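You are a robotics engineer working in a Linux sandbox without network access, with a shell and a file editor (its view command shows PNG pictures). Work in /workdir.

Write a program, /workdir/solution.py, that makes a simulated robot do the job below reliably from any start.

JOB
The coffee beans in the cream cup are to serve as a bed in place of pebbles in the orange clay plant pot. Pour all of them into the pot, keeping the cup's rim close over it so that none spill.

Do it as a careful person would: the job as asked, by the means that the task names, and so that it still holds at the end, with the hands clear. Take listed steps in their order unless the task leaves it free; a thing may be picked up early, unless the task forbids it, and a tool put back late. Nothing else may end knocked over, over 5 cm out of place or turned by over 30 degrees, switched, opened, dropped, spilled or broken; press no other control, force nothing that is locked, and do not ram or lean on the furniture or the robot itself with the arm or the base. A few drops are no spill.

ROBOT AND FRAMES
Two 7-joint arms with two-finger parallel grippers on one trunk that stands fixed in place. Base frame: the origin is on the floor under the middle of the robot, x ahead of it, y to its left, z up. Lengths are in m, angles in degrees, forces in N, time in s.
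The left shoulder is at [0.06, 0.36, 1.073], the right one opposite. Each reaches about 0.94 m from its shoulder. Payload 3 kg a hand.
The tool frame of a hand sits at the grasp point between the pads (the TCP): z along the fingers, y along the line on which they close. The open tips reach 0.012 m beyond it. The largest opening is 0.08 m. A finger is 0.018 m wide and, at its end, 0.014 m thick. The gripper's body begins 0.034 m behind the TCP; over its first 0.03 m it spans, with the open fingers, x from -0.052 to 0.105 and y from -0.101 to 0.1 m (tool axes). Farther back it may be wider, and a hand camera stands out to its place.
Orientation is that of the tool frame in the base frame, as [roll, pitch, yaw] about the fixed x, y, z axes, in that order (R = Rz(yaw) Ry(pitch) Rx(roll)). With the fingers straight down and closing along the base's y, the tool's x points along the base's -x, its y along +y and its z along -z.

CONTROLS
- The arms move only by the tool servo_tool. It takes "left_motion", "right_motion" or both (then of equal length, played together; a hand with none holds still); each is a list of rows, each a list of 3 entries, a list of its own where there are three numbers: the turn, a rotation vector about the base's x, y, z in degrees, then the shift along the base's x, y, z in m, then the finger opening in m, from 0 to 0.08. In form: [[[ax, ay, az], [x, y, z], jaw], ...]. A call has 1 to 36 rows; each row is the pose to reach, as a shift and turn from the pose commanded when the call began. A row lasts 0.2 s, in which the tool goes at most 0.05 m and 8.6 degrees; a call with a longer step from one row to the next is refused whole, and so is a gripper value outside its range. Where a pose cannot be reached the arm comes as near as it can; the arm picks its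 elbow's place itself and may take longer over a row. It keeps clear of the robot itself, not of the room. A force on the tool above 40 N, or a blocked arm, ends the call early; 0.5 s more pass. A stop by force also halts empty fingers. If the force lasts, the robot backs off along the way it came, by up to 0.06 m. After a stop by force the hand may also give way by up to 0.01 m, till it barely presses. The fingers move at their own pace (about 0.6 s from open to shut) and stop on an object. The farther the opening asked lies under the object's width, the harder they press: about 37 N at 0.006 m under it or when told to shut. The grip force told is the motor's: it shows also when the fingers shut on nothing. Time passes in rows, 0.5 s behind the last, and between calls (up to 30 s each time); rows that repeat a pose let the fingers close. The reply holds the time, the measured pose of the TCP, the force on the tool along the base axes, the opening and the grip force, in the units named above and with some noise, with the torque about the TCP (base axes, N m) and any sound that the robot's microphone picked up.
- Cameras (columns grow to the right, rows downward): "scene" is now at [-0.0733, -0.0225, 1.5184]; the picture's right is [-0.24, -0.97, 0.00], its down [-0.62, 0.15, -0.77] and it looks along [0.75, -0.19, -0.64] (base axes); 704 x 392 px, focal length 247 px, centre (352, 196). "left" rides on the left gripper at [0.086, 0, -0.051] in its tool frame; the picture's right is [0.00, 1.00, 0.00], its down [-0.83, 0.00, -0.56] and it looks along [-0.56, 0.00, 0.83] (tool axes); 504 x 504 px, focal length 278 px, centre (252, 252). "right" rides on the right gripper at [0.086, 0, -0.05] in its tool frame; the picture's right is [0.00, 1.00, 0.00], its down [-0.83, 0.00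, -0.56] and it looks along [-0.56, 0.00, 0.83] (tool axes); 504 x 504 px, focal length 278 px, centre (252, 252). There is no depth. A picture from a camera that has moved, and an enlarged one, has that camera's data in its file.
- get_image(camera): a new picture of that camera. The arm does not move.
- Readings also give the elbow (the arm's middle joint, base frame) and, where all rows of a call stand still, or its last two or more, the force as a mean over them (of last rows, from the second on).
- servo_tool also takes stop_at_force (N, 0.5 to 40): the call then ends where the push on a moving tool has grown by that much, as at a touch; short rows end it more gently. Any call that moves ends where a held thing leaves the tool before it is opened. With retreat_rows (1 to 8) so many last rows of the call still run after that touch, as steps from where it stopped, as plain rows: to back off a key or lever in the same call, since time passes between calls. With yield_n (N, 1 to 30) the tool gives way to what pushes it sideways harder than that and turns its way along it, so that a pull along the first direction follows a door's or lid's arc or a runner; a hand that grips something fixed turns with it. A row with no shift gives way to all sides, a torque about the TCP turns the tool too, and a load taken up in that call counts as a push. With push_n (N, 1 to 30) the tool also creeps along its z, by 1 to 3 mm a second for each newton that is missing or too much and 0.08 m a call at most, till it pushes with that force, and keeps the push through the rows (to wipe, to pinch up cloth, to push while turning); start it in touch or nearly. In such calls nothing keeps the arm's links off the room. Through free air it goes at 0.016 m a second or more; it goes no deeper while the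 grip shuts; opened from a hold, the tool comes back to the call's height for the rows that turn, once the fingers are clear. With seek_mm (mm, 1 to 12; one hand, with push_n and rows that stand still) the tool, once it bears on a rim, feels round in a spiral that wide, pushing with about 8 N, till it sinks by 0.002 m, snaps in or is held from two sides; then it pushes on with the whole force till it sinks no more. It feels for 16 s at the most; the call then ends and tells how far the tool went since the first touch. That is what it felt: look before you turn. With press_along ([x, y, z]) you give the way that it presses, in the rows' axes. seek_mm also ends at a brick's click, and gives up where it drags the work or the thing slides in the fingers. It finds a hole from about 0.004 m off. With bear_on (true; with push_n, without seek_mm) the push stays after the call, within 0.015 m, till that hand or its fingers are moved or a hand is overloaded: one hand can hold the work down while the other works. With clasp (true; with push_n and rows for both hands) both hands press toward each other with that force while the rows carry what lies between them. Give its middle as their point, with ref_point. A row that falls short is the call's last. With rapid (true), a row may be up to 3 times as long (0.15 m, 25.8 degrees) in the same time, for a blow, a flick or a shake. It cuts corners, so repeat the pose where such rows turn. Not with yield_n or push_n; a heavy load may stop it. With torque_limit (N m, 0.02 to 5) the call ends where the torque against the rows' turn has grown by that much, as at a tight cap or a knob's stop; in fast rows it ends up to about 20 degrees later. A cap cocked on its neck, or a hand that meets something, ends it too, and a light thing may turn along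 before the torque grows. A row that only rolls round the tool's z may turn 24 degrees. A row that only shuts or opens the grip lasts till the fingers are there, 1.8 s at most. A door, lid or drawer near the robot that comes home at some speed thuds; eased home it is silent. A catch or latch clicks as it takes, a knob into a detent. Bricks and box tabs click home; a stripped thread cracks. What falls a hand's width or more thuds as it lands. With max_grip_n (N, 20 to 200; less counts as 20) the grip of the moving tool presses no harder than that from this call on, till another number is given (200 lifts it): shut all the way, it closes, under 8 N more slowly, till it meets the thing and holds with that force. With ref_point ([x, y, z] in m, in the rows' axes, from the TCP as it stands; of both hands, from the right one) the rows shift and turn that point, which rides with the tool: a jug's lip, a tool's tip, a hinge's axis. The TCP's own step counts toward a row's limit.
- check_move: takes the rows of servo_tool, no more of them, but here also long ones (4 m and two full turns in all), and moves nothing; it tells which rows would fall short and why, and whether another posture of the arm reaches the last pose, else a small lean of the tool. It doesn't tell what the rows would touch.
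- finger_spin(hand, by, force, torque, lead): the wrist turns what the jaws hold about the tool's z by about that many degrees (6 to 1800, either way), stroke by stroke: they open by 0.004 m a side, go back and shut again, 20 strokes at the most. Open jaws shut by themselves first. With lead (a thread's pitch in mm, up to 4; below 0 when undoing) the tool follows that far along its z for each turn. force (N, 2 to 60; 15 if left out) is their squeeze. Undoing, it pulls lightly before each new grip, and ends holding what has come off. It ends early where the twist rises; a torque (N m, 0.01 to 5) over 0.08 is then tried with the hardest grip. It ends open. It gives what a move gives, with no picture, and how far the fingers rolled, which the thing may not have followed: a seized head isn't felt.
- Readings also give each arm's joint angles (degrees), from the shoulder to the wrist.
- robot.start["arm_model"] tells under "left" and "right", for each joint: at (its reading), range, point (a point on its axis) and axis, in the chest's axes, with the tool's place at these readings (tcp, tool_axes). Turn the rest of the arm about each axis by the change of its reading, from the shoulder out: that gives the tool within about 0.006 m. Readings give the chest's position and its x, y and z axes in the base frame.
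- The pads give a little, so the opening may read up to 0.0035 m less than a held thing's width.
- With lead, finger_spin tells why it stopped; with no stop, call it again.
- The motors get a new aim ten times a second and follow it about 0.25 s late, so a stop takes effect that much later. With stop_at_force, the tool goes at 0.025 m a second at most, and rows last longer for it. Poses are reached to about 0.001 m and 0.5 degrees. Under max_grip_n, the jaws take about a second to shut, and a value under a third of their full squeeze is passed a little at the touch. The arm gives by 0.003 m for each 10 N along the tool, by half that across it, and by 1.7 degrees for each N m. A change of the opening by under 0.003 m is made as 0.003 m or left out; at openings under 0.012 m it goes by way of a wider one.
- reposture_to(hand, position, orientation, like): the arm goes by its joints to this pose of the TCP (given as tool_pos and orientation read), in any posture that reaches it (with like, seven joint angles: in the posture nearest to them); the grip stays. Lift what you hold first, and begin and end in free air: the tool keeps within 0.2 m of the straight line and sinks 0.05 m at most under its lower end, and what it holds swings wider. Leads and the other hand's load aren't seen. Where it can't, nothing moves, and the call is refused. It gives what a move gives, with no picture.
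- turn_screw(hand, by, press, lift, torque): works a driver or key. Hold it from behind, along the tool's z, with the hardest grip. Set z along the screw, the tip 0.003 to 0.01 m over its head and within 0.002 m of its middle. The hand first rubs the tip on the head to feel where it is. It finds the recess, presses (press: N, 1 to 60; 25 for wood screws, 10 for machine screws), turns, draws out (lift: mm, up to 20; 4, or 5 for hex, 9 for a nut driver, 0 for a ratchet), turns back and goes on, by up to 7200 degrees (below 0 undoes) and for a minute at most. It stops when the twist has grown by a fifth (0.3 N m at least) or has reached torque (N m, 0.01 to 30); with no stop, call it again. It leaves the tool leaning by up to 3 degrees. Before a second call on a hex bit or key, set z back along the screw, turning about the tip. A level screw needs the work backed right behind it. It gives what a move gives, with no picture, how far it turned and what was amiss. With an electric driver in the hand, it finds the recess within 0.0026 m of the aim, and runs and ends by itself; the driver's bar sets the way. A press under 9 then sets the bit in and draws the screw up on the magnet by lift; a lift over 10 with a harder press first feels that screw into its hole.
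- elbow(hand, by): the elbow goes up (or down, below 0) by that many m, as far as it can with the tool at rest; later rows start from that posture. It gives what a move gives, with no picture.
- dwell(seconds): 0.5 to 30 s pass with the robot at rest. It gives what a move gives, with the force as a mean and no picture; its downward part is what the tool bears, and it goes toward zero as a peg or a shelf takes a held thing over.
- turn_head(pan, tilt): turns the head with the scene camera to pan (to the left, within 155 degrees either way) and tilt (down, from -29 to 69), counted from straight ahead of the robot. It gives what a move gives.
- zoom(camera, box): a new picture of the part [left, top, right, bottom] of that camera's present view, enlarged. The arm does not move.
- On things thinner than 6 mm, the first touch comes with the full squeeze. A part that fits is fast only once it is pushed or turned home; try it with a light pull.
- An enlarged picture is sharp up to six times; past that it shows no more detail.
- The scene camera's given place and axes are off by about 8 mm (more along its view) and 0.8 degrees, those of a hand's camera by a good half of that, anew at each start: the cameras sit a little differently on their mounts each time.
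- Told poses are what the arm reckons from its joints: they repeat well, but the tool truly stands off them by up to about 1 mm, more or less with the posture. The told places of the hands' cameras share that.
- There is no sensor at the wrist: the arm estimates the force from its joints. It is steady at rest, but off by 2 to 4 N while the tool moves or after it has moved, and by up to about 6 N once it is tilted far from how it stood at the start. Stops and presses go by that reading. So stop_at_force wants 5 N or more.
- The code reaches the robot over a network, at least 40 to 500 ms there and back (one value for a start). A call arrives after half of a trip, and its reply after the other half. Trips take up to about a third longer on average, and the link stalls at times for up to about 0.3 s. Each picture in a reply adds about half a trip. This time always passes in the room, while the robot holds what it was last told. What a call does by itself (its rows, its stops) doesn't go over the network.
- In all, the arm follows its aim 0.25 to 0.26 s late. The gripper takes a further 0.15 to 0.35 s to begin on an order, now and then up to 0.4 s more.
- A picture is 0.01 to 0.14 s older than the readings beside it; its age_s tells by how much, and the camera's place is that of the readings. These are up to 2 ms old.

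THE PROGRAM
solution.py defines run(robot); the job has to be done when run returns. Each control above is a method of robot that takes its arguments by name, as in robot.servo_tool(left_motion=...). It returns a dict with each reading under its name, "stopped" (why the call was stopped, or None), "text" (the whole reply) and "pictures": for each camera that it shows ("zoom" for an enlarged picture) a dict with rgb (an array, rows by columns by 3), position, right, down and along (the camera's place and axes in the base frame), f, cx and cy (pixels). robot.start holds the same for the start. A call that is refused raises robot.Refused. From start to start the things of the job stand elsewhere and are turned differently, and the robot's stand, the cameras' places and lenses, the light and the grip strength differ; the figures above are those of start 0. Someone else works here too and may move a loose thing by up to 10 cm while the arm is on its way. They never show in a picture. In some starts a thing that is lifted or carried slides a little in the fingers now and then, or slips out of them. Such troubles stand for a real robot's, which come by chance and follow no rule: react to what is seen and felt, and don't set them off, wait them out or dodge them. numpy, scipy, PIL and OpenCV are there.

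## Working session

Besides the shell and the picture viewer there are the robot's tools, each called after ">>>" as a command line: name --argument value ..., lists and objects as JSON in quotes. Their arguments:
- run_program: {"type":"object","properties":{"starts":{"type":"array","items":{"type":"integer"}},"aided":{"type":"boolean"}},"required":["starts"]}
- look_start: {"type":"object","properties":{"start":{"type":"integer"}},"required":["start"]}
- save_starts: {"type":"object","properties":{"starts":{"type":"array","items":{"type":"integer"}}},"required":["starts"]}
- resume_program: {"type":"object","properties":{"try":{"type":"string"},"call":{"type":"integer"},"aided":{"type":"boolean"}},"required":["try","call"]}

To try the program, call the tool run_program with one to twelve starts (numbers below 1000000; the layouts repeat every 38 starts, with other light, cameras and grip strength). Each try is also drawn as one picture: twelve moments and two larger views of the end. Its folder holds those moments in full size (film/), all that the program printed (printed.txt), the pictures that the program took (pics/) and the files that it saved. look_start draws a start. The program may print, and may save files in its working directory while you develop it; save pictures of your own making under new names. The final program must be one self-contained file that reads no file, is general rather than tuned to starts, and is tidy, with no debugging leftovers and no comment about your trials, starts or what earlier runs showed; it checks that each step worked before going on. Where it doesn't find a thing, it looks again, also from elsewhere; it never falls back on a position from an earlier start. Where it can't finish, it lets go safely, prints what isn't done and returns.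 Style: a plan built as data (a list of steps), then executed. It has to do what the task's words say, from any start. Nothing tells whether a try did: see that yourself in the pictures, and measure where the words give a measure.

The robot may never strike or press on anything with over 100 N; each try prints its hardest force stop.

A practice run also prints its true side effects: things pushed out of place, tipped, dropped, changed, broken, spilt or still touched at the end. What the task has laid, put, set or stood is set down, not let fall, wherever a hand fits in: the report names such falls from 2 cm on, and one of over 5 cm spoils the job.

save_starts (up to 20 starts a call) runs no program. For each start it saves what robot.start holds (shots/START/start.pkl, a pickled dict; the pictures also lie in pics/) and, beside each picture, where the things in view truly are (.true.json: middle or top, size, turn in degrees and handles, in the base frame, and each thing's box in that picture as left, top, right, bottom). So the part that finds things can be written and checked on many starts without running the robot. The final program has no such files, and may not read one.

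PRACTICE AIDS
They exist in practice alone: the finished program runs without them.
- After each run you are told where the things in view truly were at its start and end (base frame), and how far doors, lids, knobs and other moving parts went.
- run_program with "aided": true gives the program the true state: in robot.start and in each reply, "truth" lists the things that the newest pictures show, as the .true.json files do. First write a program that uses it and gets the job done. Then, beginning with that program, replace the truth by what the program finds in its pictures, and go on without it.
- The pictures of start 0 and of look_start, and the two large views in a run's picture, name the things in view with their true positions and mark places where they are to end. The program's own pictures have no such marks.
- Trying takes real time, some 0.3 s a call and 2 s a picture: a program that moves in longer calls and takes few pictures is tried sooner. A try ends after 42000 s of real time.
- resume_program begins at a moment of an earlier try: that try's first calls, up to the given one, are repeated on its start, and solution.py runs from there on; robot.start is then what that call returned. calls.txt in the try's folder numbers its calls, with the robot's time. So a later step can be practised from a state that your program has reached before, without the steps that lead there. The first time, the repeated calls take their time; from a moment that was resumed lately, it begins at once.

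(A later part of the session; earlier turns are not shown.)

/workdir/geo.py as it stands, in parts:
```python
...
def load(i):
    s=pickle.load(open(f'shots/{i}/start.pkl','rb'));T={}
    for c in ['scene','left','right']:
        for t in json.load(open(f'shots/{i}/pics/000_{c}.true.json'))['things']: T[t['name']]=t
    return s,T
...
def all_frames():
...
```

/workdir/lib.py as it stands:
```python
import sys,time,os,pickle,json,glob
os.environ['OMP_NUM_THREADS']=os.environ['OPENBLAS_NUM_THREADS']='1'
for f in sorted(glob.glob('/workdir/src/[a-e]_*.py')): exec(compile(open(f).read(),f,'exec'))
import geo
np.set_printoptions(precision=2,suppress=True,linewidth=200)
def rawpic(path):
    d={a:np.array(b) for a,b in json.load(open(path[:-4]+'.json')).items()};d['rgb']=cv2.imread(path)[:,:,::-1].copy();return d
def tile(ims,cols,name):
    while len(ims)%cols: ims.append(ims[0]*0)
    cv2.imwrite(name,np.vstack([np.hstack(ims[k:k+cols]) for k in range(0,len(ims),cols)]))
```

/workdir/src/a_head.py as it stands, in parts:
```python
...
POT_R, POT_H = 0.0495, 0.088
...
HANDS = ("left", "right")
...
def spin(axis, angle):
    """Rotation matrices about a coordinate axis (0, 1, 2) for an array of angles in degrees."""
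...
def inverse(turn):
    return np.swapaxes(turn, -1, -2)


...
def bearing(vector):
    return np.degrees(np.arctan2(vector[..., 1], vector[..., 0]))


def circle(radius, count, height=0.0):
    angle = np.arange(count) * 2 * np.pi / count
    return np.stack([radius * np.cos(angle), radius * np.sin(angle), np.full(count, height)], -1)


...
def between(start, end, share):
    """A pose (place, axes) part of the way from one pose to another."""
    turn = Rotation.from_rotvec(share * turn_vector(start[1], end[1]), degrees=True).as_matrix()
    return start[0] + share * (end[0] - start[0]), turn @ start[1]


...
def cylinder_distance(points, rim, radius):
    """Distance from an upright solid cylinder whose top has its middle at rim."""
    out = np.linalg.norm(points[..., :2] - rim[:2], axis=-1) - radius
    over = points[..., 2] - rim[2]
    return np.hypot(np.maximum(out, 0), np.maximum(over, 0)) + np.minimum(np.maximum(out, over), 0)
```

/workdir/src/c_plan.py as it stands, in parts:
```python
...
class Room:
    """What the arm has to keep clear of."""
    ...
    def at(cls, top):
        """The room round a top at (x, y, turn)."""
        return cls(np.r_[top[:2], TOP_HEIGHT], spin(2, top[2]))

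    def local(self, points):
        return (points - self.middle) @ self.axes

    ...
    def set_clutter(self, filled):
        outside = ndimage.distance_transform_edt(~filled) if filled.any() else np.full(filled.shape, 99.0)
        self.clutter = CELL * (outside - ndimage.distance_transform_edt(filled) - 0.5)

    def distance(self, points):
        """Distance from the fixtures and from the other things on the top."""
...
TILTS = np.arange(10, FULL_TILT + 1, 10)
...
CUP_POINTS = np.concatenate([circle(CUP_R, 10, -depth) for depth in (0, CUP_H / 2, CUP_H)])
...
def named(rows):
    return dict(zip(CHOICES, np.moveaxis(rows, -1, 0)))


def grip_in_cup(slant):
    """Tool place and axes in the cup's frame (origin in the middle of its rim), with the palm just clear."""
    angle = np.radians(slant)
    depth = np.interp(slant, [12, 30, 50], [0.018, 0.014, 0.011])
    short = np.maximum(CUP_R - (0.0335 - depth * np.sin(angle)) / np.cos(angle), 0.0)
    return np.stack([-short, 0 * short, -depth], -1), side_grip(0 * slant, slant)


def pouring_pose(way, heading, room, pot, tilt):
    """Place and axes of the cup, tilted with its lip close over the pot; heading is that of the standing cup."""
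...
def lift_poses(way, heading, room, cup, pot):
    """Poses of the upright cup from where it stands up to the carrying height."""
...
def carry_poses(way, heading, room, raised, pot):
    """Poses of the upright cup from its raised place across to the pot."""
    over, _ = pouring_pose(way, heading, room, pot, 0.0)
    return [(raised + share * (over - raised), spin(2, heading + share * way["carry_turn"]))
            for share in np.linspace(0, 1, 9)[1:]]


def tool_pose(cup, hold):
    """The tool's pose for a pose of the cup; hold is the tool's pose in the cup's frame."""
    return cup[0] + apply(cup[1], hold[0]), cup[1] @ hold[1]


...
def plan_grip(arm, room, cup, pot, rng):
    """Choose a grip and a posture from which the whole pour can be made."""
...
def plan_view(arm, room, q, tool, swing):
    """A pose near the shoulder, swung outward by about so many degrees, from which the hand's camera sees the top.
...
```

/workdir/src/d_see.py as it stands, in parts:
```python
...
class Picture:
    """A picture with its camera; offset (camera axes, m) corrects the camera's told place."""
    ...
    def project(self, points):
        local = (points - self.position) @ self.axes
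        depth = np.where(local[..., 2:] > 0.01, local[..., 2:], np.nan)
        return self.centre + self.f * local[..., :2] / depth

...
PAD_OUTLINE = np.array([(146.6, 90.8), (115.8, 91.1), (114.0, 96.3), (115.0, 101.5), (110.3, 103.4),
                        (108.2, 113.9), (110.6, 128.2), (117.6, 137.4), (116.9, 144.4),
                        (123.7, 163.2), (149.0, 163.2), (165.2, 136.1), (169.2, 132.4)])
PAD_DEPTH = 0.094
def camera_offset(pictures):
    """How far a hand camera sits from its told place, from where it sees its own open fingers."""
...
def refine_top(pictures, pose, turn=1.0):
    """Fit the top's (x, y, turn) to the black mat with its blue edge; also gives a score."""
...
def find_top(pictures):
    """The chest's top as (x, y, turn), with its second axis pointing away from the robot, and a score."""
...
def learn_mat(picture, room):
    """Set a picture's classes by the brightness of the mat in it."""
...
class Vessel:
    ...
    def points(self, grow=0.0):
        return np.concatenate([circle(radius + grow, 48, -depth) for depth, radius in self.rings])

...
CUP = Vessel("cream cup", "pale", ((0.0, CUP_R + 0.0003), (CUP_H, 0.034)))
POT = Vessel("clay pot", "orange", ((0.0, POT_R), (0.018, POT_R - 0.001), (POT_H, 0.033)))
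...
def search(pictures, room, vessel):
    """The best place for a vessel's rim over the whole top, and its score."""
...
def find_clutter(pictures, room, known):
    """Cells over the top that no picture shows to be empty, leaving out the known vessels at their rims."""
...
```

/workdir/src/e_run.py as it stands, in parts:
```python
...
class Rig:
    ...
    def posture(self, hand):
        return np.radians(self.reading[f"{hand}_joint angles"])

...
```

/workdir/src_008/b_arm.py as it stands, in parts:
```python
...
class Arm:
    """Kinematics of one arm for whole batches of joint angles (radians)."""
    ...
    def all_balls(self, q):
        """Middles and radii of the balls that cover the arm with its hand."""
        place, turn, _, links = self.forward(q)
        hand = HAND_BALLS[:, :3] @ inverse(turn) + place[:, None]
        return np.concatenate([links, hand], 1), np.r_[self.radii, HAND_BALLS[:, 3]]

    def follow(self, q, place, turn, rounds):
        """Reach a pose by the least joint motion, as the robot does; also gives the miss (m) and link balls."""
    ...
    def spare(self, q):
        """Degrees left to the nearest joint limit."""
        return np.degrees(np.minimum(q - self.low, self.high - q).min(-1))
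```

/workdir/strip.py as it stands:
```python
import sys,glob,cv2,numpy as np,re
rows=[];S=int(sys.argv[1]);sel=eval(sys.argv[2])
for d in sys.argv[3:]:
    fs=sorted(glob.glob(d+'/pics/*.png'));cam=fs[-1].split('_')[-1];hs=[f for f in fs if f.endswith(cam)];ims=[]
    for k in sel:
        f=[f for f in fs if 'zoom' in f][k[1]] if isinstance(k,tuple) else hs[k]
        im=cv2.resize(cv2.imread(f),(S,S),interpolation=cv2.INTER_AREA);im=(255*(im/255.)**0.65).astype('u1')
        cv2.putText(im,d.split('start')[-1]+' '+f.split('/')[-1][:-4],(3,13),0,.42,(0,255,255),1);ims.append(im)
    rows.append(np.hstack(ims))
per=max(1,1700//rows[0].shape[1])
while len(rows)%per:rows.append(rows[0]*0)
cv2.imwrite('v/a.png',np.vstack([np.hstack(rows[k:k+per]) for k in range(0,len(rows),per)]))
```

>>> run_program --starts '[65,54,55]'

```text
start 65: the program ran to its end; ended at 130 s after 52 calls; force stops 0; side effects: none; picture: runs/009_start65/film.png
truly, at the start (base frame, m): coffee bean cup middle [0.622, 0.05, 1.0], turned -45.0 degrees; clay pot middle [0.863, 0.057, 1.004], turned 82.0 degrees; lags drawer middle [0.665, 0.422, 1.37], slid to 0.0 (shut 0.0, open 0.11); red wire nuts drawer middle [0.665, 0.422, 1.428], slid to 0.0 (shut 0.0, open 0.11); brads drawer middle [0.724, 0.363, 1.37], slid to 0.0 (shut 0.0, open 0.11); spacers drawer middle [0.665, 0.422, 1.312], slid to 0.0 (shut 0.0, open 0.11); o-rings drawer middle [0.724, 0.363, 1.312], slid to 0.0 (shut 0.0, open 0.11); lock nuts drawer middle [0.665, 0.422, 1.486], slid to 0.0 (shut 0.0, open 0.11); shims drawer middle [0.724, 0.363, 1.486], slid to 0.0 (shut 0.0, open 0.11); green anchors drawer middle [0.665, 0.422, 1.254], slid to 0.0 (shut 0.0, open 0.11); grommets drawer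 middle [0.724, 0.363, 1.254], slid to -0.0 (shut 0.0, open 0.11); yellow wire nuts drawer middle [0.784, 0.303, 1.312], slid to 0.0 (shut 0.0, open 0.11); plugs drawer middle [0.665, 0.422, 1.196], slid to 0.0 (shut 0.0, open 0.11); clips drawer middle [0.784, 0.303, 1.254], slid to 0.0 (shut 0.0, open 0.11); wing nuts drawer middle [0.724, 0.363, 1.196], slid to 0.0 (shut 0.0, open 0.11); wall anchor middle [0.686, 0.445, 1.247], turned -42.0 degrees
truly, at the end (base frame, m): coffee bean cup middle [0.622, 0.05, 1.0], turned -54.0 degrees; clay pot middle [0.863, 0.057, 1.004], turned 82.0 degrees; red wire nuts drawer middle [0.665, 0.422, 1.428], slid to 0.0 (shut 0.0, open 0.11); lock nuts drawer middle [0.665, 0.422, 1.486], slid to 0.0 (shut 0.0, open 0.11); lags drawer middle [0.665, 0.422, 1.37], slid to 0.0 (shut 0.0, open 0.11); spacers drawer middle [0.665, 0.422, 1.312], slid to 0.0 (shut 0.0, open 0.11); first aid cabinet door middle [0.289, 0.712, 1.48], turned to 0.0 degrees (shut 0.0, open 105.0); green anchors drawer middle [0.665, 0.422, 1.254], slid to 0.0 (shut 0.0, open 0.11); white anchors drawer middle [0.724, 0.363, 1.428], slid to 0.0 (shut 0.0, open 0.11); shims drawer middle [0.724, 0.363, 1.486], slid to 0.0 (shut 0.0, open 0.11); brads drawer middle [0.724, 0.363, 1.37], slid to 0.0 (shut 0.0, open 0.11); o-rings drawer middle [0.724, 0.363, 1.312], slid to 0.0 (shut 0.0, open 0.11); plugs drawer middle [0.665, 0.422, 1.196], slid to 0.0 (shut 0.0, open 0.11); grommets drawer middle [0.724, 0.363, 1.254], slid to -0.0 (shut 0.0, open 0.11); grey wire nuts drawer middle [0.665, 0.422, 1.138], slid to -0.0 (shut 0.0, open 0.11); eyes drawer middle [0.784, 0.303, 1.428], slid to 0.0 (shut 0.0, open 0.11)
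truly, parts that move: lags drawer slides from 0 (shut) to 110 (open) mm: 0 at the start, 0 to 0 on the way, 0 at the end; red wire nuts drawer slides from 0 (shut) to 110 (open) mm: 0 at the start, 0 to 0 on the way, 0 at the end; brads drawer slides from 0 (shut) to 110 (open) mm: 0 at the start, 0 to 0 on the way, 0 at the end; spacers drawer slides from 0 (shut) to 110 (open) mm: 0 at the start, 0 to 0 on the way, 0 at the end; o-rings drawer slides from 0 (shut) to 110 (open) mm: 0 at the start, 0 to 0 on the way, 0 at the end; lock nuts drawer slides from 0 (shut) to 110 (open) mm: 0 at the start, 0 to 0 on the way, 0 at the end; shims drawer slides from 0 (shut) to 110 (open) mm: 0 at the start, 0 to 0 on the way, 0 at the end; green anchors drawer slides from 0 (shut) to 110 (open) mm: 0 at the start, 0 to 0 on the way, 0 at the end
Done: the beans are in the pot and the cup stands empty.

start 54: the program ran to its end; ended at 128 s after 53 calls; force stops 0; side effects: none; picture: runs/009_start54/film.png
truly, at the start (base frame, m): coffee bean cup middle [0.757, -0.052, 1.0], turned 175.0 degrees; clay pot middle [0.844, 0.153, 1.004], turned -135.0 degrees; lags drawer middle [0.7, 0.457, 1.37], slid to 0.0 (shut 0.0, open 0.11); red wire nuts drawer middle [0.7, 0.457, 1.428], slid to 0.0 (shut 0.0, open 0.11); spacers drawer middle [0.7, 0.457, 1.312], slid to 0.0 (shut 0.0, open 0.11); brads drawer middle [0.76, 0.398, 1.37], slid to 0.0 (shut 0.0, open 0.11); lock nuts drawer middle [0.7, 0.457, 1.486], slid to 0.0 (shut 0.0, open 0.11); o-rings drawer middle [0.76, 0.398, 1.312], slid to 0.0 (shut 0.0, open 0.11); green anchors drawer middle [0.7, 0.457, 1.254], slid to 0.0 (shut 0.0, open 0.11); grommets drawer middle [0.76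, 0.398, 1.254], slid to -0.0 (shut 0.0, open 0.11); yellow wire nuts drawer middle [0.819, 0.338, 1.312], slid to 0.0 (shut 0.0, open 0.11); plugs drawer middle [0.7, 0.457, 1.196], slid to 0.0 (shut 0.0, open 0.11); wing nuts drawer middle [0.76, 0.398, 1.196], slid to 0.0 (shut 0.0, open 0.11); wall anchor middle [0.721, 0.481, 1.247], turned -42.0 degrees; clips drawer middle [0.819, 0.338, 1.254], slid to 0.0 (shut 0.0, open 0.11); cabinet green can middle [0.57, 0.404, 1.022], turned -64.0 degrees
truly, at the end (base frame, m): coffee bean cup middle [0.759, -0.047, 1.0], turned -177.0 degrees; clay pot middle [0.844, 0.153, 1.004], turned -135.0 degrees; red wire nuts drawer middle [0.7, 0.457, 1.428], slid to 0.0 (shut 0.0, open 0.11); lock nuts drawer middle [0.7, 0.457, 1.486], slid to 0.0 (shut 0.0, open 0.11); lags drawer middle [0.7, 0.457, 1.37], slid to 0.0 (shut 0.0, open 0.11); first aid cabinet door middle [0.324, 0.748, 1.48], turned to 0.0 degrees (shut 0.0, open 105.0); spacers drawer middle [0.7, 0.457, 1.312], slid to 0.0 (shut 0.0, open 0.11); green anchors drawer middle [0.7, 0.457, 1.254], slid to 0.0 (shut 0.0, open 0.11); white anchors drawer middle [0.76, 0.398, 1.428], slid to 0.0 (shut 0.0, open 0.11); shims drawer middle [0.76, 0.398, 1.486], slid to 0.0 (shut 0.0, open 0.11); brads drawer middle [0.76, 0.398, 1.37], slid to 0.0 (shut 0.0, open 0.11); o-rings drawer middle [0.76, 0.398, 1.312], slid to 0.0 (shut 0.0, open 0.11); plugs drawer middle [0.7, 0.457, 1.196], slid to 0.0 (shut 0.0, open 0.11)
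truly, parts that move: lags drawer slides from 0 (shut) to 110 (open) mm: 0 at the start, 0 to 0 on the way, 0 at the end; red wire nuts drawer slides from 0 (shut) to 110 (open) mm: 0 at the start, 0 to 0 on the way, 0 at the end; spacers drawer slides from 0 (shut) to 110 (open) mm: 0 at the start, 0 to 0 on the way, 0 at the end; brads drawer slides from 0 (shut) to 110 (open) mm: 0 at the start, 0 to 0 on the way, 0 at the end; lock nuts drawer slides from 0 (shut) to 110 (open) mm: 0 at the start, 0 to 0 on the way, 0 at the end; o-rings drawer slides from 0 (shut) to 110 (open) mm: 0 at the start, 0 to 0 on the way, 0 at the end; green anchors drawer slides from 0 (shut) to 110 (open) mm: 0 at the start, 0 to 0 on the way, 0 at the end; grommets drawer slides from 0 (shut) to 110 (open) mm: -0 at the start, -0 to -0 on the way, -0 at the end
Done: the beans are in the pot and the cup stands empty.

start 55: the program ran to its end; ended at 119 s after 52 calls; force stops 0; side effects: none; picture: runs/009_start55/film.png
truly, at the start (base frame, m): coffee bean cup middle [0.835, -0.1, 1.0], turned -170.0 degrees; clay pot middle [0.902, 0.021, 1.004], turned -52.0 degrees; red wire nuts drawer middle [0.7, 0.457, 1.428], slid to 0.0 (shut 0.0, open 0.11); lags drawer middle [0.7, 0.457, 1.37], slid to 0.0 (shut 0.0, open 0.11)
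truly, at the end (base frame, m): coffee bean cup middle [0.833, -0.1, 1.0], turned -170.0 degrees; clay pot middle [0.902, 0.021, 1.004], turned -52.0 degrees; red wire nuts drawer middle [0.7, 0.457, 1.428], slid to 0.0 (shut 0.0, open 0.11); lock nuts drawer middle [0.7, 0.457, 1.486], slid to 0.0 (shut 0.0, open 0.11); lags drawer middle [0.7, 0.457, 1.37], slid to 0.0 (shut 0.0, open 0.11); spacers drawer middle [0.7, 0.457, 1.312], slid to 0.0 (shut 0.0, open 0.11); first aid cabinet door middle [0.324, 0.748, 1.48], turned to 0.0 degrees (shut 0.0, open 105.0); green anchors drawer middle [0.7, 0.457, 1.254], slid to 0.0 (shut 0.0, open 0.11); white anchors drawer middle [0.76, 0.398, 1.428], slid to 0.0 (shut 0.0, open 0.11); shims drawer middle [0.76, 0.398, 1.486], slid to 0.0 (shut 0.0, open 0.11); brads drawer middle [0.76, 0.398, 1.37], slid to 0.0 (shut 0.0, open 0.11); o-rings drawer middle [0.76, 0.398, 1.312], slid to 0.0 (shut 0.0, open 0.11); plugs drawer middle [0.7, 0.457, 1.196], slid to 0.0 (shut 0.0, open 0.11)
truly, parts that move: red wire nuts drawer slides from 0 (shut) to 110 (open) mm: 0 at the start, 0 to 0 on the way, 0 at the end; lags drawer slides from 0 (shut) to 110 (open) mm: 0 at the start, 0 to 0 on the way, 0 at the end; lock nuts drawer slides from 0 (shut) to 110 (open) mm: 0 at the start, 0 to 0 on the way, 0 at the end; first aid cabinet door turns from 0 (shut) to 105 (open) degrees: 0 at the start, 0 to 0 on the way, 0 at the end; spacers drawer slides from 0 (shut) to 110 (open) mm: 0 at the start, 0 to 0 on the way, 0 at the end; green anchors drawer slides from 0 (shut) to 110 (open) mm: 0 at the start, 0 to 0 on the way, 0 at the end; brads drawer slides from 0 (shut) to 110 (open) mm: 0 at the start, 0 to 0 on the way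, 0 at the end; o-rings drawer slides from 0 (shut) to 110 (open) mm: 0 at the start, 0 to 0 on the way, 0 at the end
Done: the beans are in the pot and the cup stands empty.
```

```bash
cd /workdir; cat > brief.sh <<'E'
for s in "$@"; do echo "== $s"; grep -v "^Done" $s/printed.txt; grep -v "search\|^[a-z]" $s/notes.txt | sed 's/array//g; s/   */ /g; s/[][()]//g; s/, /,/g; s/ ,/,/g' | awk '{ if ($1=="mv") {} else if ($1=="plan_grip") g++; else printf "%s |", $0 } END {print " grips planned:", g}' | sed "s/fit_held/H/g; s/sight 'cream cup'/C/g; s/sight 'clay pot'/P/g"; done
E
bash brief.sh runs/009_*; python strip.py 280 '[-7,-6,-5,-4,-2,-1]' runs/009_*
```

```text
== runs/009_start54
 C, 0.7557,-0.0544,1.0413,1.0 | C, 0.7564,-0.0558,1.0382,1.0 | C, 0.7568,-0.0554,1.0372,1.0 | H 17.3,-0.6,2.4,2,0.93 | H 17.2,-0.1,2.2,2,0.92 | H 16.9,-0.5,2.3,2,0.86 | plan_pour 69.882,22.347,51.807,-30.726,0.141,32.253,-0.015,-0.016,0.033,0.003,0.0,0.004,4.08,0.19 | H 17.5,-0.9,2.7,2,0.84 | H 17.8,-0.9,2.9,0,0.89 | P,0.8465,0.1477,1.0455,0.79 | H 17.3,-0.,3.1,0,0.85 | brink 0.8482 0.148 1.042  0.69 | H 20.6,-0.3,5.4,0,0.85 | beans_in False | H 18.3,-0.1,6.6,4,0.75 | beans_in False | H 18.8,0.4,4.3,5,0.89 | plan_spot 0.0006 0.0004 0.  | H 19.3,-0.4,5.3,5,0.93 | C, 0.7588,-0.0513,1.0385,1.0 | grips planned: 6
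== runs/009_start55
 C, 0.8356,-0.1016,1.0409,0.88 | C, 0.8352,-0.1012,1.041,0.9 | C, 0.8353,-0.1006,1.041,0.91 | H 17.6,0.3,0.2,4,0.97 | H 17.9,0.2,0.2,3,0.97 | H 17.2,0.1,0.5,3,0.79 | plan_pour 7.975,27.583,44.807,1.513,15.556,63.326,-0.007,-0.005,0.019,0.004,0.015,0.014,1.25,0.83 | H 17.6,-0.2,0.3,3,0.9 | H 18.,-0.1,1.,0,0.88 | P,0.903,0.0208,1.0502,0.83 | H 16.8,-0.2,1.2,0,0.89 | brink 0.9031 0.022 1.0492 0.9 | H 17.2,-0.7,2.,0,0.86 | beans_in False | H 18.2,0.3,1.,1,0.89 | beans_in False | H 17.9,-0.,0.9,2,0.77 | plan_spot  0. -0. 0. | H 18.,-0.2,1.2,1,0.95 | C, 0.8332,-0.1018,1.041,0.92 | grips planned: 6
== runs/009_start65
 C,0.6223,0.0489,1.041,1.0 | C,0.6221,0.0493,1.0402,1.0 | C,0.6221,0.0497,1.0401,1.0 | H 18.2,0.2,2.5,3,0.91 | H 17.8,-0.,2.4,3,0.91 | H 16.6,-0.4,6.9,1,0.72 | plan_pour 25.756,24.959,48.541,-31.109,13.771,34.037,-0.012,-0.016,0.038,0.004,0.002,0.008,3.26,0.31 | H 17.7,-0.3,4.4,1,0.77 | H 16.8,-0.9,7.1,0,0.85 | P,0.862,0.0567,1.048,0.78 | H 18.4,-0.6,3.6,0,0.85 | brink 0.8634 0.0576 1.0453 0.83 | H 20.9,0.,4.4,0,0.84 | beans_in False | H 20.1,-0.6,6.,2,0.77 | beans_in False | H 21.1,0.5,6.,2,0.97 | plan_spot 0.0003 0.0002 0.  | H 21.1,-0.1,5.9,2,1.0 | C,0.6212,0.0496,1.0404,1.0 | grips planned: 6
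```

View /workdir/v/a.png

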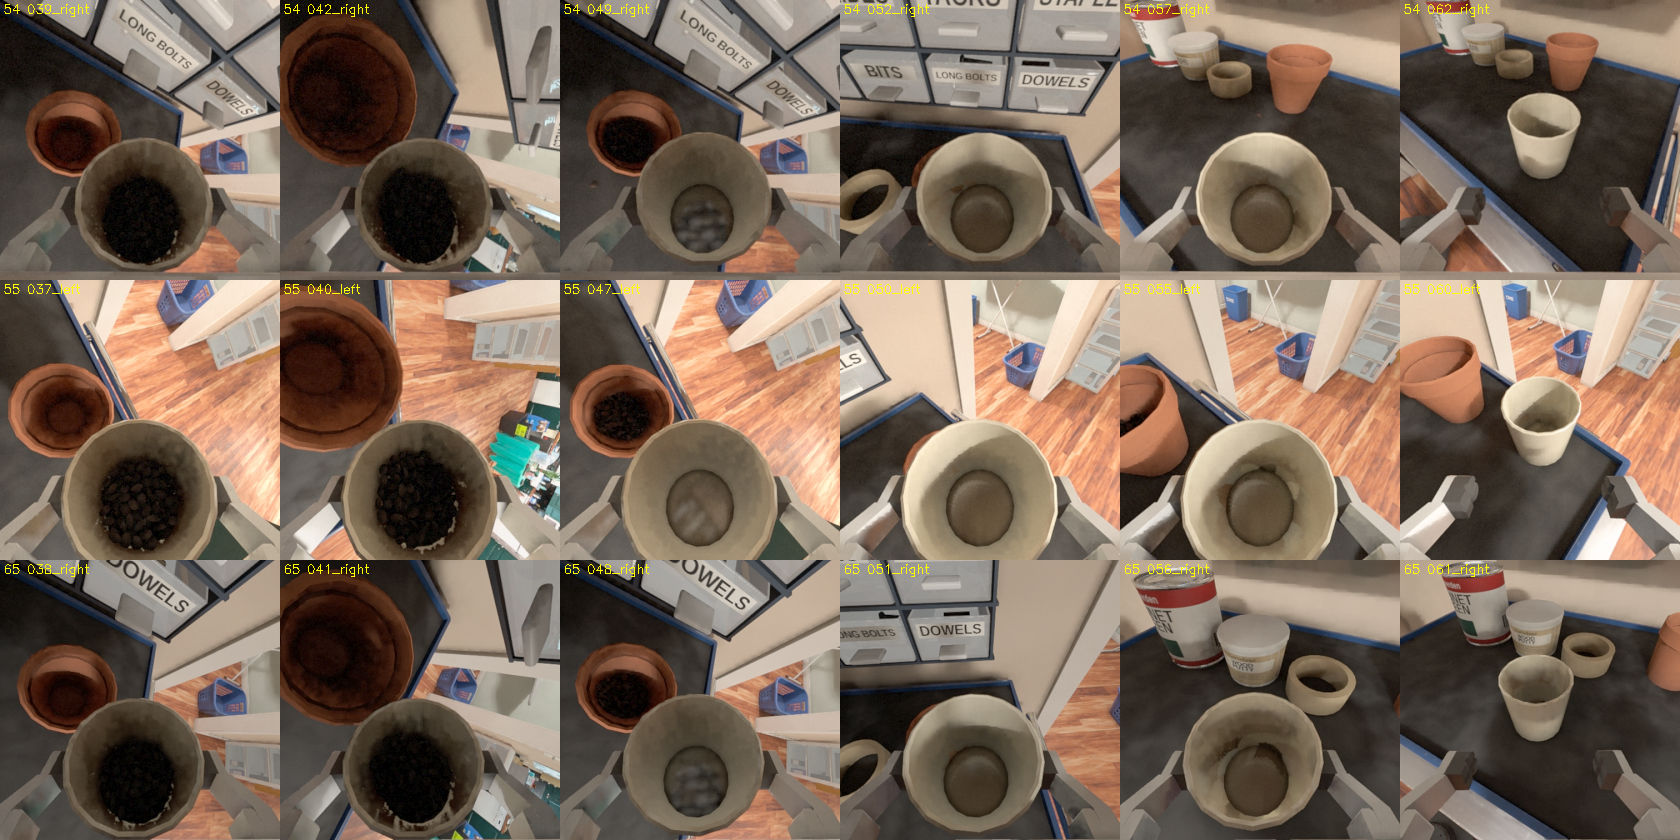

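```bash
cd /workdir; python - <<'E'
import cv2,numpy as np
P='runs/009_start54/pics/'
ims=[]
for f,b in (('039_right',(0,140,250,390)),('049_right',(0,140,250,390)),('057_right',(200,50,450,300)),('062_right',(180,20,430,270))):
    im=cv2.imread(P+f+'.png')[b[1]:b[3],b[0]:b[2]];im=(255*np.clip(im/140.,0,1)**0.7).astype('u1');ims.append(cv2.resize(im,(420,420),interpolation=cv2.INTER_CUBIC))
cv2.imwrite('v/a.png',np.hstack(ims))
E
```

```text
(no output)
```

View /workdir/v/a.png

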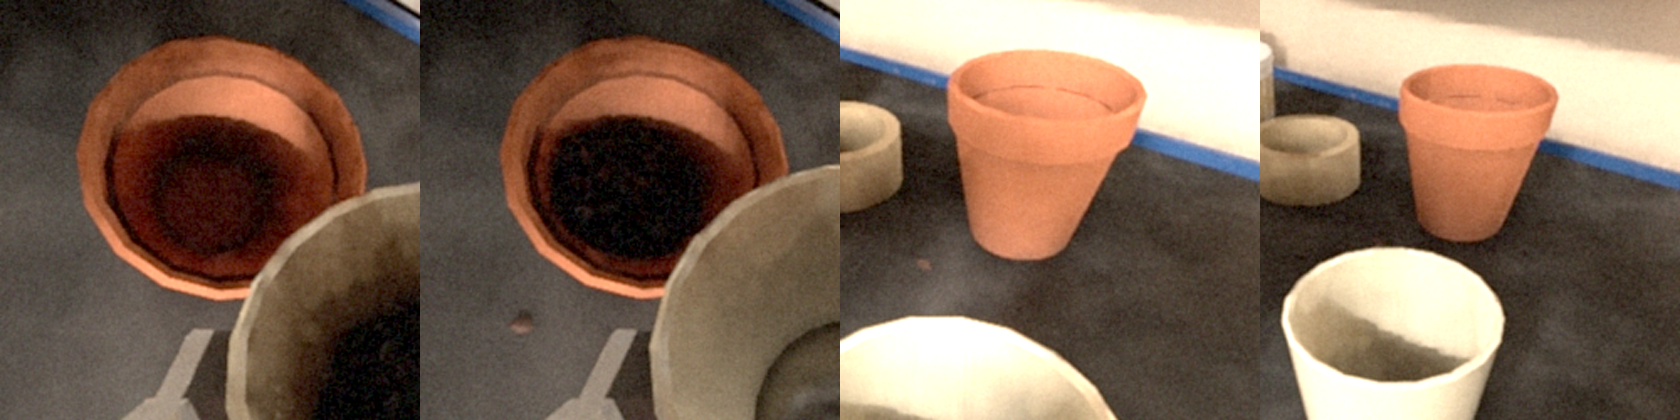

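```bash
cd /workdir; cat > t_tight.py <<'E'
from lib import *
D,F,REF=geo.all_frames();O=pickle.load(open('offs.pkl','rb'))
def scene(i):
    fn=f'v/scene{i}.pkl'
    s,T=D[i];arms={h:Arm(s,h) for h in HANDS}
    if not os.path.exists(fn):
        pics=[Picture(s['pictures']['scene'])]+[Picture(s['pictures'][h],O[i][h]) for h in HANDS]
        pose,sc=find_top(pics);room=Room.at(pose)
        for p in pics:learn_mat(p,room)
        pics[0].position[:2]+=pose[:2]-refine_top(pics[:1],pose,0)[0][:2]
        (cup,a),(pot,b)=(search(pics,room,V) for V in(CUP,POT));Q={}
        for h,A in arms.items():
            q=np.radians(s[h+'_joint angles']);tool=(np.array(s[h+'_tool_pos']),Rotation.from_euler('xyz',s[h+'_orientation'],degrees=True).as_matrix())
            v=plan_view(A,room,q,tool,0);q=q[None]
            if v is not None:
                for k in np.linspace(0,1,11)[1:]: q=A.follow(q,*[x[None] for x in between(tool,v,k)],3)[0]
            Q[h]=q[0]
        pickle.dump((pose,cup,pot,Q,find_clutter(pics,room,[(CUP,cup),(POT,pot)])),open(fn,'wb'))
    pose,cup,pot,Q,cl=pickle.load(open(fn,'rb'));room=Room.at(pose);room.set_clutter(cl)
    return arms,room,cup,pot,Q
if __name__=='__main__':
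  for i in eval(sys.argv[1]):
    arms,room,cup,pot,Q=scene(i);rng=np.random.default_rng(1)
    print(i,'pot local',room.local(pot)*1e3,'cup',room.local(cup)*1e3,'shoulders',[room.local(arms[h].shoulder) for h in HANDS])
    for h in ('right','left'):
        A=arms[h];idle=HANDS[h=='left'];B,r=arms[idle].all_balls(Q[idle][None]);room.parked=(B[0],r)
        c=plan_grip(A,room,cup,pot,rng);w=named(c.row[None]);print(h,{k:round(float(v[0]),3) for k,v in w.items()},'c%.1f m%.2f'%(c.cost,c.margin))
        hd=bearing(cup-A.shoulder)+w['heading'];hold=grip_in_cup(w['slant'])
        poses=[(cup[None],spin(2,hd))]+lift_poses(w,hd,room,cup,pot);poses+=carry_poses(w,hd,room,poses[-1][0],pot);n=len(poses)
        poses+=[pouring_pose(w,hd,room,pot,t) for t in TILTS];q=c.posture[None];o=[]
        for k,p in enumerate(poses):
            q=A.follow(q,*tool_pose(p,hold),6)[0];b,r=A.all_balls(q)
            if k<n-1:continue
            g=room.distance(b)[0]-r;j=g.argmin();gp=(cylinder_distance(b,pot,POT_R)[0]-r).min();gc=room.distance(CUP_POINTS@inverse(p[1])+p[0][:,None]).min()
            o.append('%d: room %.0f(ball %d) pot %.0f cup %.0f spare %.0f bend %.0f'%((k-n+1)*10,g[j]*1e3,j-len(A.radii),gp*1e3,gc*1e3,A.spare(q)[0],np.degrees(q[0,3])))
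        print('   '+'\n   '.join(o[::2]+o[-1:]))
E
(timeout 280 python t_tight.py '[16]' > s1.txt &  timeout 280 python t_tight.py '[27]' > s2.txt; wait); cat s1.txt s2.txt
```

```text
16 pot local [124.  56.  88.] cup [ 204. -152.   80.] shoulders [array([-0.58, -0.35,  0.11]), array([-0.07, -0.86,  0.11])]
right {'heading': -75.0, 'slant': 22.159, 'lip': -56.47, 'carry_turn': 88.98, 'early_turn': -20.484, 'late_turn': -11.192, 'aim_x': -0.016, 'aim_y': -0.015, 'draw_out': 0.019, 'keep_out': 0.02, 'extra_gap': 0.0, 'extra_lift': 0.016} c6.0 m0.00
   0: room 80(ball 18) pot 81 cup 45 spare 25 bend 78
   20: room 69(ball 18) pot 72 cup 41 spare 42 bend 78
   40: room 44(ball 18) pot 51 cup 30 spare 50 bend 69
   60: room 23(ball 18) pot 15 cup 22 spare 42 bend 60
   80: room 16(ball 18) pot 7 cup 19 spare 36 bend 53
   100: room 13(ball 18) pot 5 cup 16 spare 29 bend 47
   120: room 15(ball 18) pot 8 cup 4 spare 24 bend 45
   130: room 16(ball 18) pot 10 cup 4 spare 21 bend 47
left {'heading': 49.927, 'slant': 16.694, 'lip': 58.924, 'carry_turn': 12.565, 'early_turn': 31.53, 'late_turn': 7.863, 'aim_x': -0.014, 'aim_y': -0.007, 'draw_out': 0.053, 'keep_out': 0.001, 'extra_gap': 0.009, 'extra_lift': 0.021} c4.7 m0.10
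   0: room 66(ball 18) pot 90 cup 47 spare 64 bend 76
   20: room 69(ball 18) pot 76 cup 37 spare 60 bend 67
   40: room 51(ball 24) pot 55 cup 26 spare 57 bend 63
   60: room 29(ball 24) pot 21 cup 15 spare 59 bend 67
   80: room 18(ball 24) pot 10 cup 17 spare 64 bend 78
   100: room 11(ball 24) pot 10 cup 11 spare 55 bend 86
   120: room 7(ball 24) pot 16 cup 8 spare 45 bend 89
   130: room 6(ball 24) pot 18 cup 6 spare 21 bend 91
27 pot local [204.  56.  88.] cup [  40. -120.   80.] shoulders [array([-0.58, -0.3 ,  0.11]), array([-0.07, -0.81,  0.11])]
right {'heading': 36.928, 'slant': 14.688, 'lip': 58.919, 'carry_turn': -23.039, 'early_turn': 30.678, 'late_turn': -8.763, 'aim_x': -0.009, 'aim_y': -0.014, 'draw_out': 0.036, 'keep_out': 0.009, 'extra_gap': 0.009, 'extra_lift': 0.034} c4.5 m0.15
   0: room 73(ball 18) pot 102 cup 40 spare 38 bend 67
   20: room 73(ball 18) pot 82 cup 31 spare 39 bend 61
   40: room 49(ball 24) pot 55 cup 17 spare 45 bend 51
   60: room 25(ball 24) pot 19 cup 8 spare 41 bend 47
   80: room 8(ball 24) pot 10 cup 11 spare 47 bend 57
   100: room 9(ball 24) pot 10 cup 12 spare 39 bend 64
   120: room 8(ball 24) pot 15 cup 9 spare 28 bend 67
   130: room 7(ball 24) pot 18 cup 7 spare 26 bend 68
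left {'heading': 73.076, 'slant': 21.316, 'lip': 67.49, 'carry_turn': -27.575, 'early_turn': 11.606, 'late_turn': 31.295, 'aim_x': -0.009, 'aim_y': -0.014, 'draw_out': 0.01, 'keep_out': 0.039, 'extra_gap': 0.013, 'extra_lift': 0.01} c5.2 m0.09
   0: room 98(ball 18) pot 90 cup 90 spare 56 bend 64
   20: room 102(ball 18) pot 82 cup 87 spare 56 bend 63
   40: room 58(ball 30) pot 59 cup 61 spare 56 bend 63
   60: room 19(ball 30) pot 14 cup 42 spare 55 bend 67
   80: room 9(ball 30) pot 9 cup 24 spare 49 bend 68
   100: room 10(ball -4) pot 10 cup 16 spare 48 bend 69
   120: room 10(ball -4) pot 16 cup 9 spare 43 bend 75
   130: room 12(ball 24) pot 17 cup 6 spare 30 bend 78
```

```bash
cd /workdir; cat > t_off.py <<'E'
from lib import *
for run,cam in [a.split(':') for a in sys.argv[1:]]:
    fs=sorted(glob.glob(f'runs/{run}/pics/*_{cam}.png'));fs=fs[:7]+fs[-1:]
    ps=[Picture(rawpic(f)) for f in fs]
    print(run,cam,'f',ps[0].f,*['%s %.2f'%((o*1e3).round(1),s) for o,s in (camera_offset([p]) for p in ps)],'| all',(camera_offset(ps[:7])[0]*1e3).round(1),flush=True)
E
timeout 500 python t_off.py 009_start54:right 009_start55:left 009_start65:right 008_start65:left 008_start49:right 008_start44:right 008_start59:right 007_start40:right 007_start41:right 007_start43:right
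```

```text
009_start54 right f 277.5 [-2.   0.  -5.9] 0.49 [-2.1 -0.1 -6. ] 0.63 [-2.1 -0.1 -6. ] 0.63 [-2.1 -0.1 -6. ] 0.30 [-2.1  0.1 -5.7] 0.34 [-2.1  0.1 -5.7] 0.34 [  4.9  -5.1 -19. ] 0.16 [-2.1  0.1 -5.8] 0.35 | all [-2.1 -0.1 -5.9]
009_start55 left f 277.5 [ 0.2 -2.5  3.3] 0.64 [ 0.1 -2.6  3.2] 0.61 [ 0.1 -2.6  3.1] 0.60 [ 0.3 -2.5  3.4] 0.51 [ -9.8 -11.2 -12.2] 0.17 [-10.8 -12.8 -12.3] 0.18 [ -9.2 -10.3 -11.4] 0.19 [ -9.4 -11.3 -11.7] 0.18 | all [ 0.2 -2.6  3.4]
009_start65 right f 277.5 [ 3.3 -1.9 -4.1] 0.58 [ 3.3 -1.7 -4.1] 0.66 [ 3.3 -1.7 -4.1] 0.66 [ 3.5 -2.1 -4.2] 0.37 [ 2.6 -1.5 -2.7] 0.24 [ 3.8 -2.1 -4.4] 0.28 [ 3.7 -2.1 -4.4] 0.27 [ 2.6 -1.5 -2.7] 0.25 | all [ 3.4 -1.9 -4.2]
008_start65 left f 277.5 [-1.5 -4.2  1.2] 0.60 [-1.5 -4.1  1.2] 0.61 [-1.5 -4.1  1.3] 0.61 [-1.6 -4.2  1.4] 0.45 [-1.6 -4.4  1.8] 0.23 [-1.6 -4.4  1.8] 0.24 [-1.4 -4.2  1.6] 0.28 [-1.7 -7.1 -3.9] 0.24 | all [-1.6 -4.2  1.4]
008_start49 right f 277.5 [-0.9 -1.2 14.2] 0.41 [-0.7 -1.2 13.9] 0.41 [-0.7 -1.2 13.9] 0.41 [-0.6 -1.4 15. ] 0.27 [-0.6 -1.4 15.1] 0.27 [-0.6 -1.4 15. ] 0.26 [-0.6 -1.4 15.3] 0.23 [-0.6 -1.4 15. ] 0.27 | all [-0.6 -1.4 14.8]
008_start44 right f 277.5 [ 1.3  4.4 -8.6] 0.51 [ 1.2  4.3 -8.4] 0.58 [ 1.2  4.3 -8.4] 0.58 [ 0.4  3.5 -9.7] 0.36 [ 1.1  4.3 -8.7] 0.38 [ 1.1  4.3 -8.7] 0.38 [ 1.1  4.3 -8.7] 0.38 [ 1.   4.3 -8.7] 0.39 | all [ 1.1  4.3 -8.6]
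008_start59 right f 277.5 [ 1.1  1.6 -6.4] 0.62 [ 1.1  1.6 -6.3] 0.72 [ 1.1  1.6 -6.3] 0.73 [ 1.   1.6 -6.3] 0.43 [ 1.2  1.4 -6.2] 0.25 [ 1.3  1.5 -6. ] 0.25 [ -5.3  -2.4 -17.9] 0.19 [  6.3  -1.7 -15.1] 0.21 | all [ 1.1  1.6 -6.3]
007_start40 right f 277.5 [ 1.7 -3.6 -7.1] 0.70 [ 1.6 -3.5 -7.1] 0.70 [ 1.6 -3.5 -7.1] 0.70 [ 1.8 -3.6 -6.9] 0.40 [ 1.8 -3.7 -6.9] 0.27 [ 1.8 -3.7 -6.9] 0.27 [-10.4  11.6   4.9] 0.18 [ 1.8 -3.7 -6.9] 0.28 | all [ 1.8 -3.6 -6.9]
007_start41 right f 277.5 [-3.6  3.7 -0.7] 0.51 [-3.4  3.6 -0.9] 0.65 [-3.4  3.6 -0.9] 0.64 [-3.8  3.6 -1.3] 0.36 [ -9.4 -10.9  17.6] 0.17 [ -9.6 -11.   17.5] 0.17 [ -9.4 -10.9  17.7] 0.17 [-3.7  3.6 -1. ] 0.26 | all [-3.6  3.6 -0.9]
007_start43 right f 277.5 [-3.5  2.  -9.6] 0.47 [-3.6  1.9 -9.7] 0.59 [-3.6  1.9 -9.7] 0.59 [ -4.5   1.  -11.3] 0.47 [ -4.6   0.9 -11.4] 0.42 [ -4.6   0.9 -11.3] 0.42 [ -4.6   0.9 -11.4] 0.40 [ -4.6   0.9 -11.4] 0.45 | all [-3.7  1.7 -9.9]
```

```bash
cd /workdir; grep -h "fit_standing\|plan_grip" runs/008_start54/notes.txt | cut -c1-150; cat > t_ov2.py <<'E'
from lib import *
ims=[]
for run,n,cam,V,rim in [('009_start54',-14,'right',CUP,[0.757,-0.052,1.04]),('009_start54',-12,'right',CUP,[0.757,-0.052,1.04]),('009_start54',-7,'right',POT,[0.844,0.153,1.048])]:
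    fs=sorted(glob.glob(f'runs/{run}/pics/*_{cam}.png'))
    off=camera_offset([Picture(rawpic(fs[0]))])[0]
    d=rawpic(fs[n]);p=Picture(d,off);print(fs[n],p.position,p.axes[:,2],d['age_s'] if 'age_s' in d else '')
    im=(255*(d['rgb'][:,:,::-1]/255.)**0.65).astype('u1').copy()
    for px in p.project(V.points()+rim):
        if np.isfinite(px).all():cv2.circle(im,tuple(px.round().astype(int).tolist()),1,(0,255,0),-1)
    pts=np.concatenate([PAD_OUTLINE,PAD_OUTLINE*[-1,1]])*PAD_DEPTH/277.5
    for px in p.centre+p.f*(pts-off[:2])/(PAD_DEPTH-off[2]):cv2.circle(im,tuple(px.round().astype(int).tolist()),1,(0,0,255),-1)
    ims.append(im)
tile(ims,3,'v/a.png')
E
timeout 100 python t_ov2.py
```

```text
    plan_grip ('right', [-28.92, 31.808, 70.296, 13.977, 44.186, -3.417, -0.01, -0.014, 0.007, 0.022, 0.016, 0.058], 3.73, 0.27)
    plan_grip ('left', [-17.66, 32.356, 59.877, 88.755, 30.572, 9.889, -0.015, -0.016, 0.021, 0.024, 0.007, 0.018], 5.11, 0.04)
    plan_grip ('right', [-61.654, 18.049, 71.352, 14.209, 47.488, 29.114, -0.001, -0.007, 0.014, 0.014, 0.008, 0.011], 8.99, -0.21)
    plan_grip ('left', [47.879, 15.049, 61.311, 24.84, 2.433, 21.586, -0.011, -0.014, 0.014, 0.001, 0.009, 0.029], 3.99, 0.17)
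    plan_grip ('right', [-33.508, 25.915, 73.989, 61.541, -20.212, 16.25, -0.014, -0.01, 0.003, 0.028, 0.017, 0.013], 3.74, 0.23)
    plan_grip ('left', [58.851, 17.61, 67.57, -3.477, 21.228, 5.562, -0.006, -0.014, 0.045, 0.023, 0.012, 0.029], 4.35, 0.1)
    fit_standing ('cream cup', array([ 0.7562, -0.0537,  1.0414]), 1.0)
    fit_standing ('cream cup', array([ 0.7559, -0.0532,  1.0418]), 0.97)
    fit_standing ('cream cup', array([ 0.7555, -0.0529,  1.0423]), 1.0)
    fit_standing ('clay pot', array([0.8466, 0.153 , 1.0467]), 0.54)
    fit_standing ('clay pot', array([0.8473, 0.1496, 1.047 ]), 0.37)
    fit_standing ('clay pot', array([0.8472, 0.1497, 1.0469]), 0.4)
    fit_standing ('cream cup', array([ 0.7552, -0.0545,  1.0418]), 0.94)
runs/009_start54/pics/022_right.png [ 0.73 -0.18  1.14] [ 0.1   0.66 -0.74] 0.026
runs/009_start54/pics/025_right.png [ 0.74 -0.13  1.13] [ 0.1   0.66 -0.74] 0.028
runs/009_start54/pics/039_right.png [0.8  0.12 1.22] [ 0.54 -0.05 -0.84] 0.023
```

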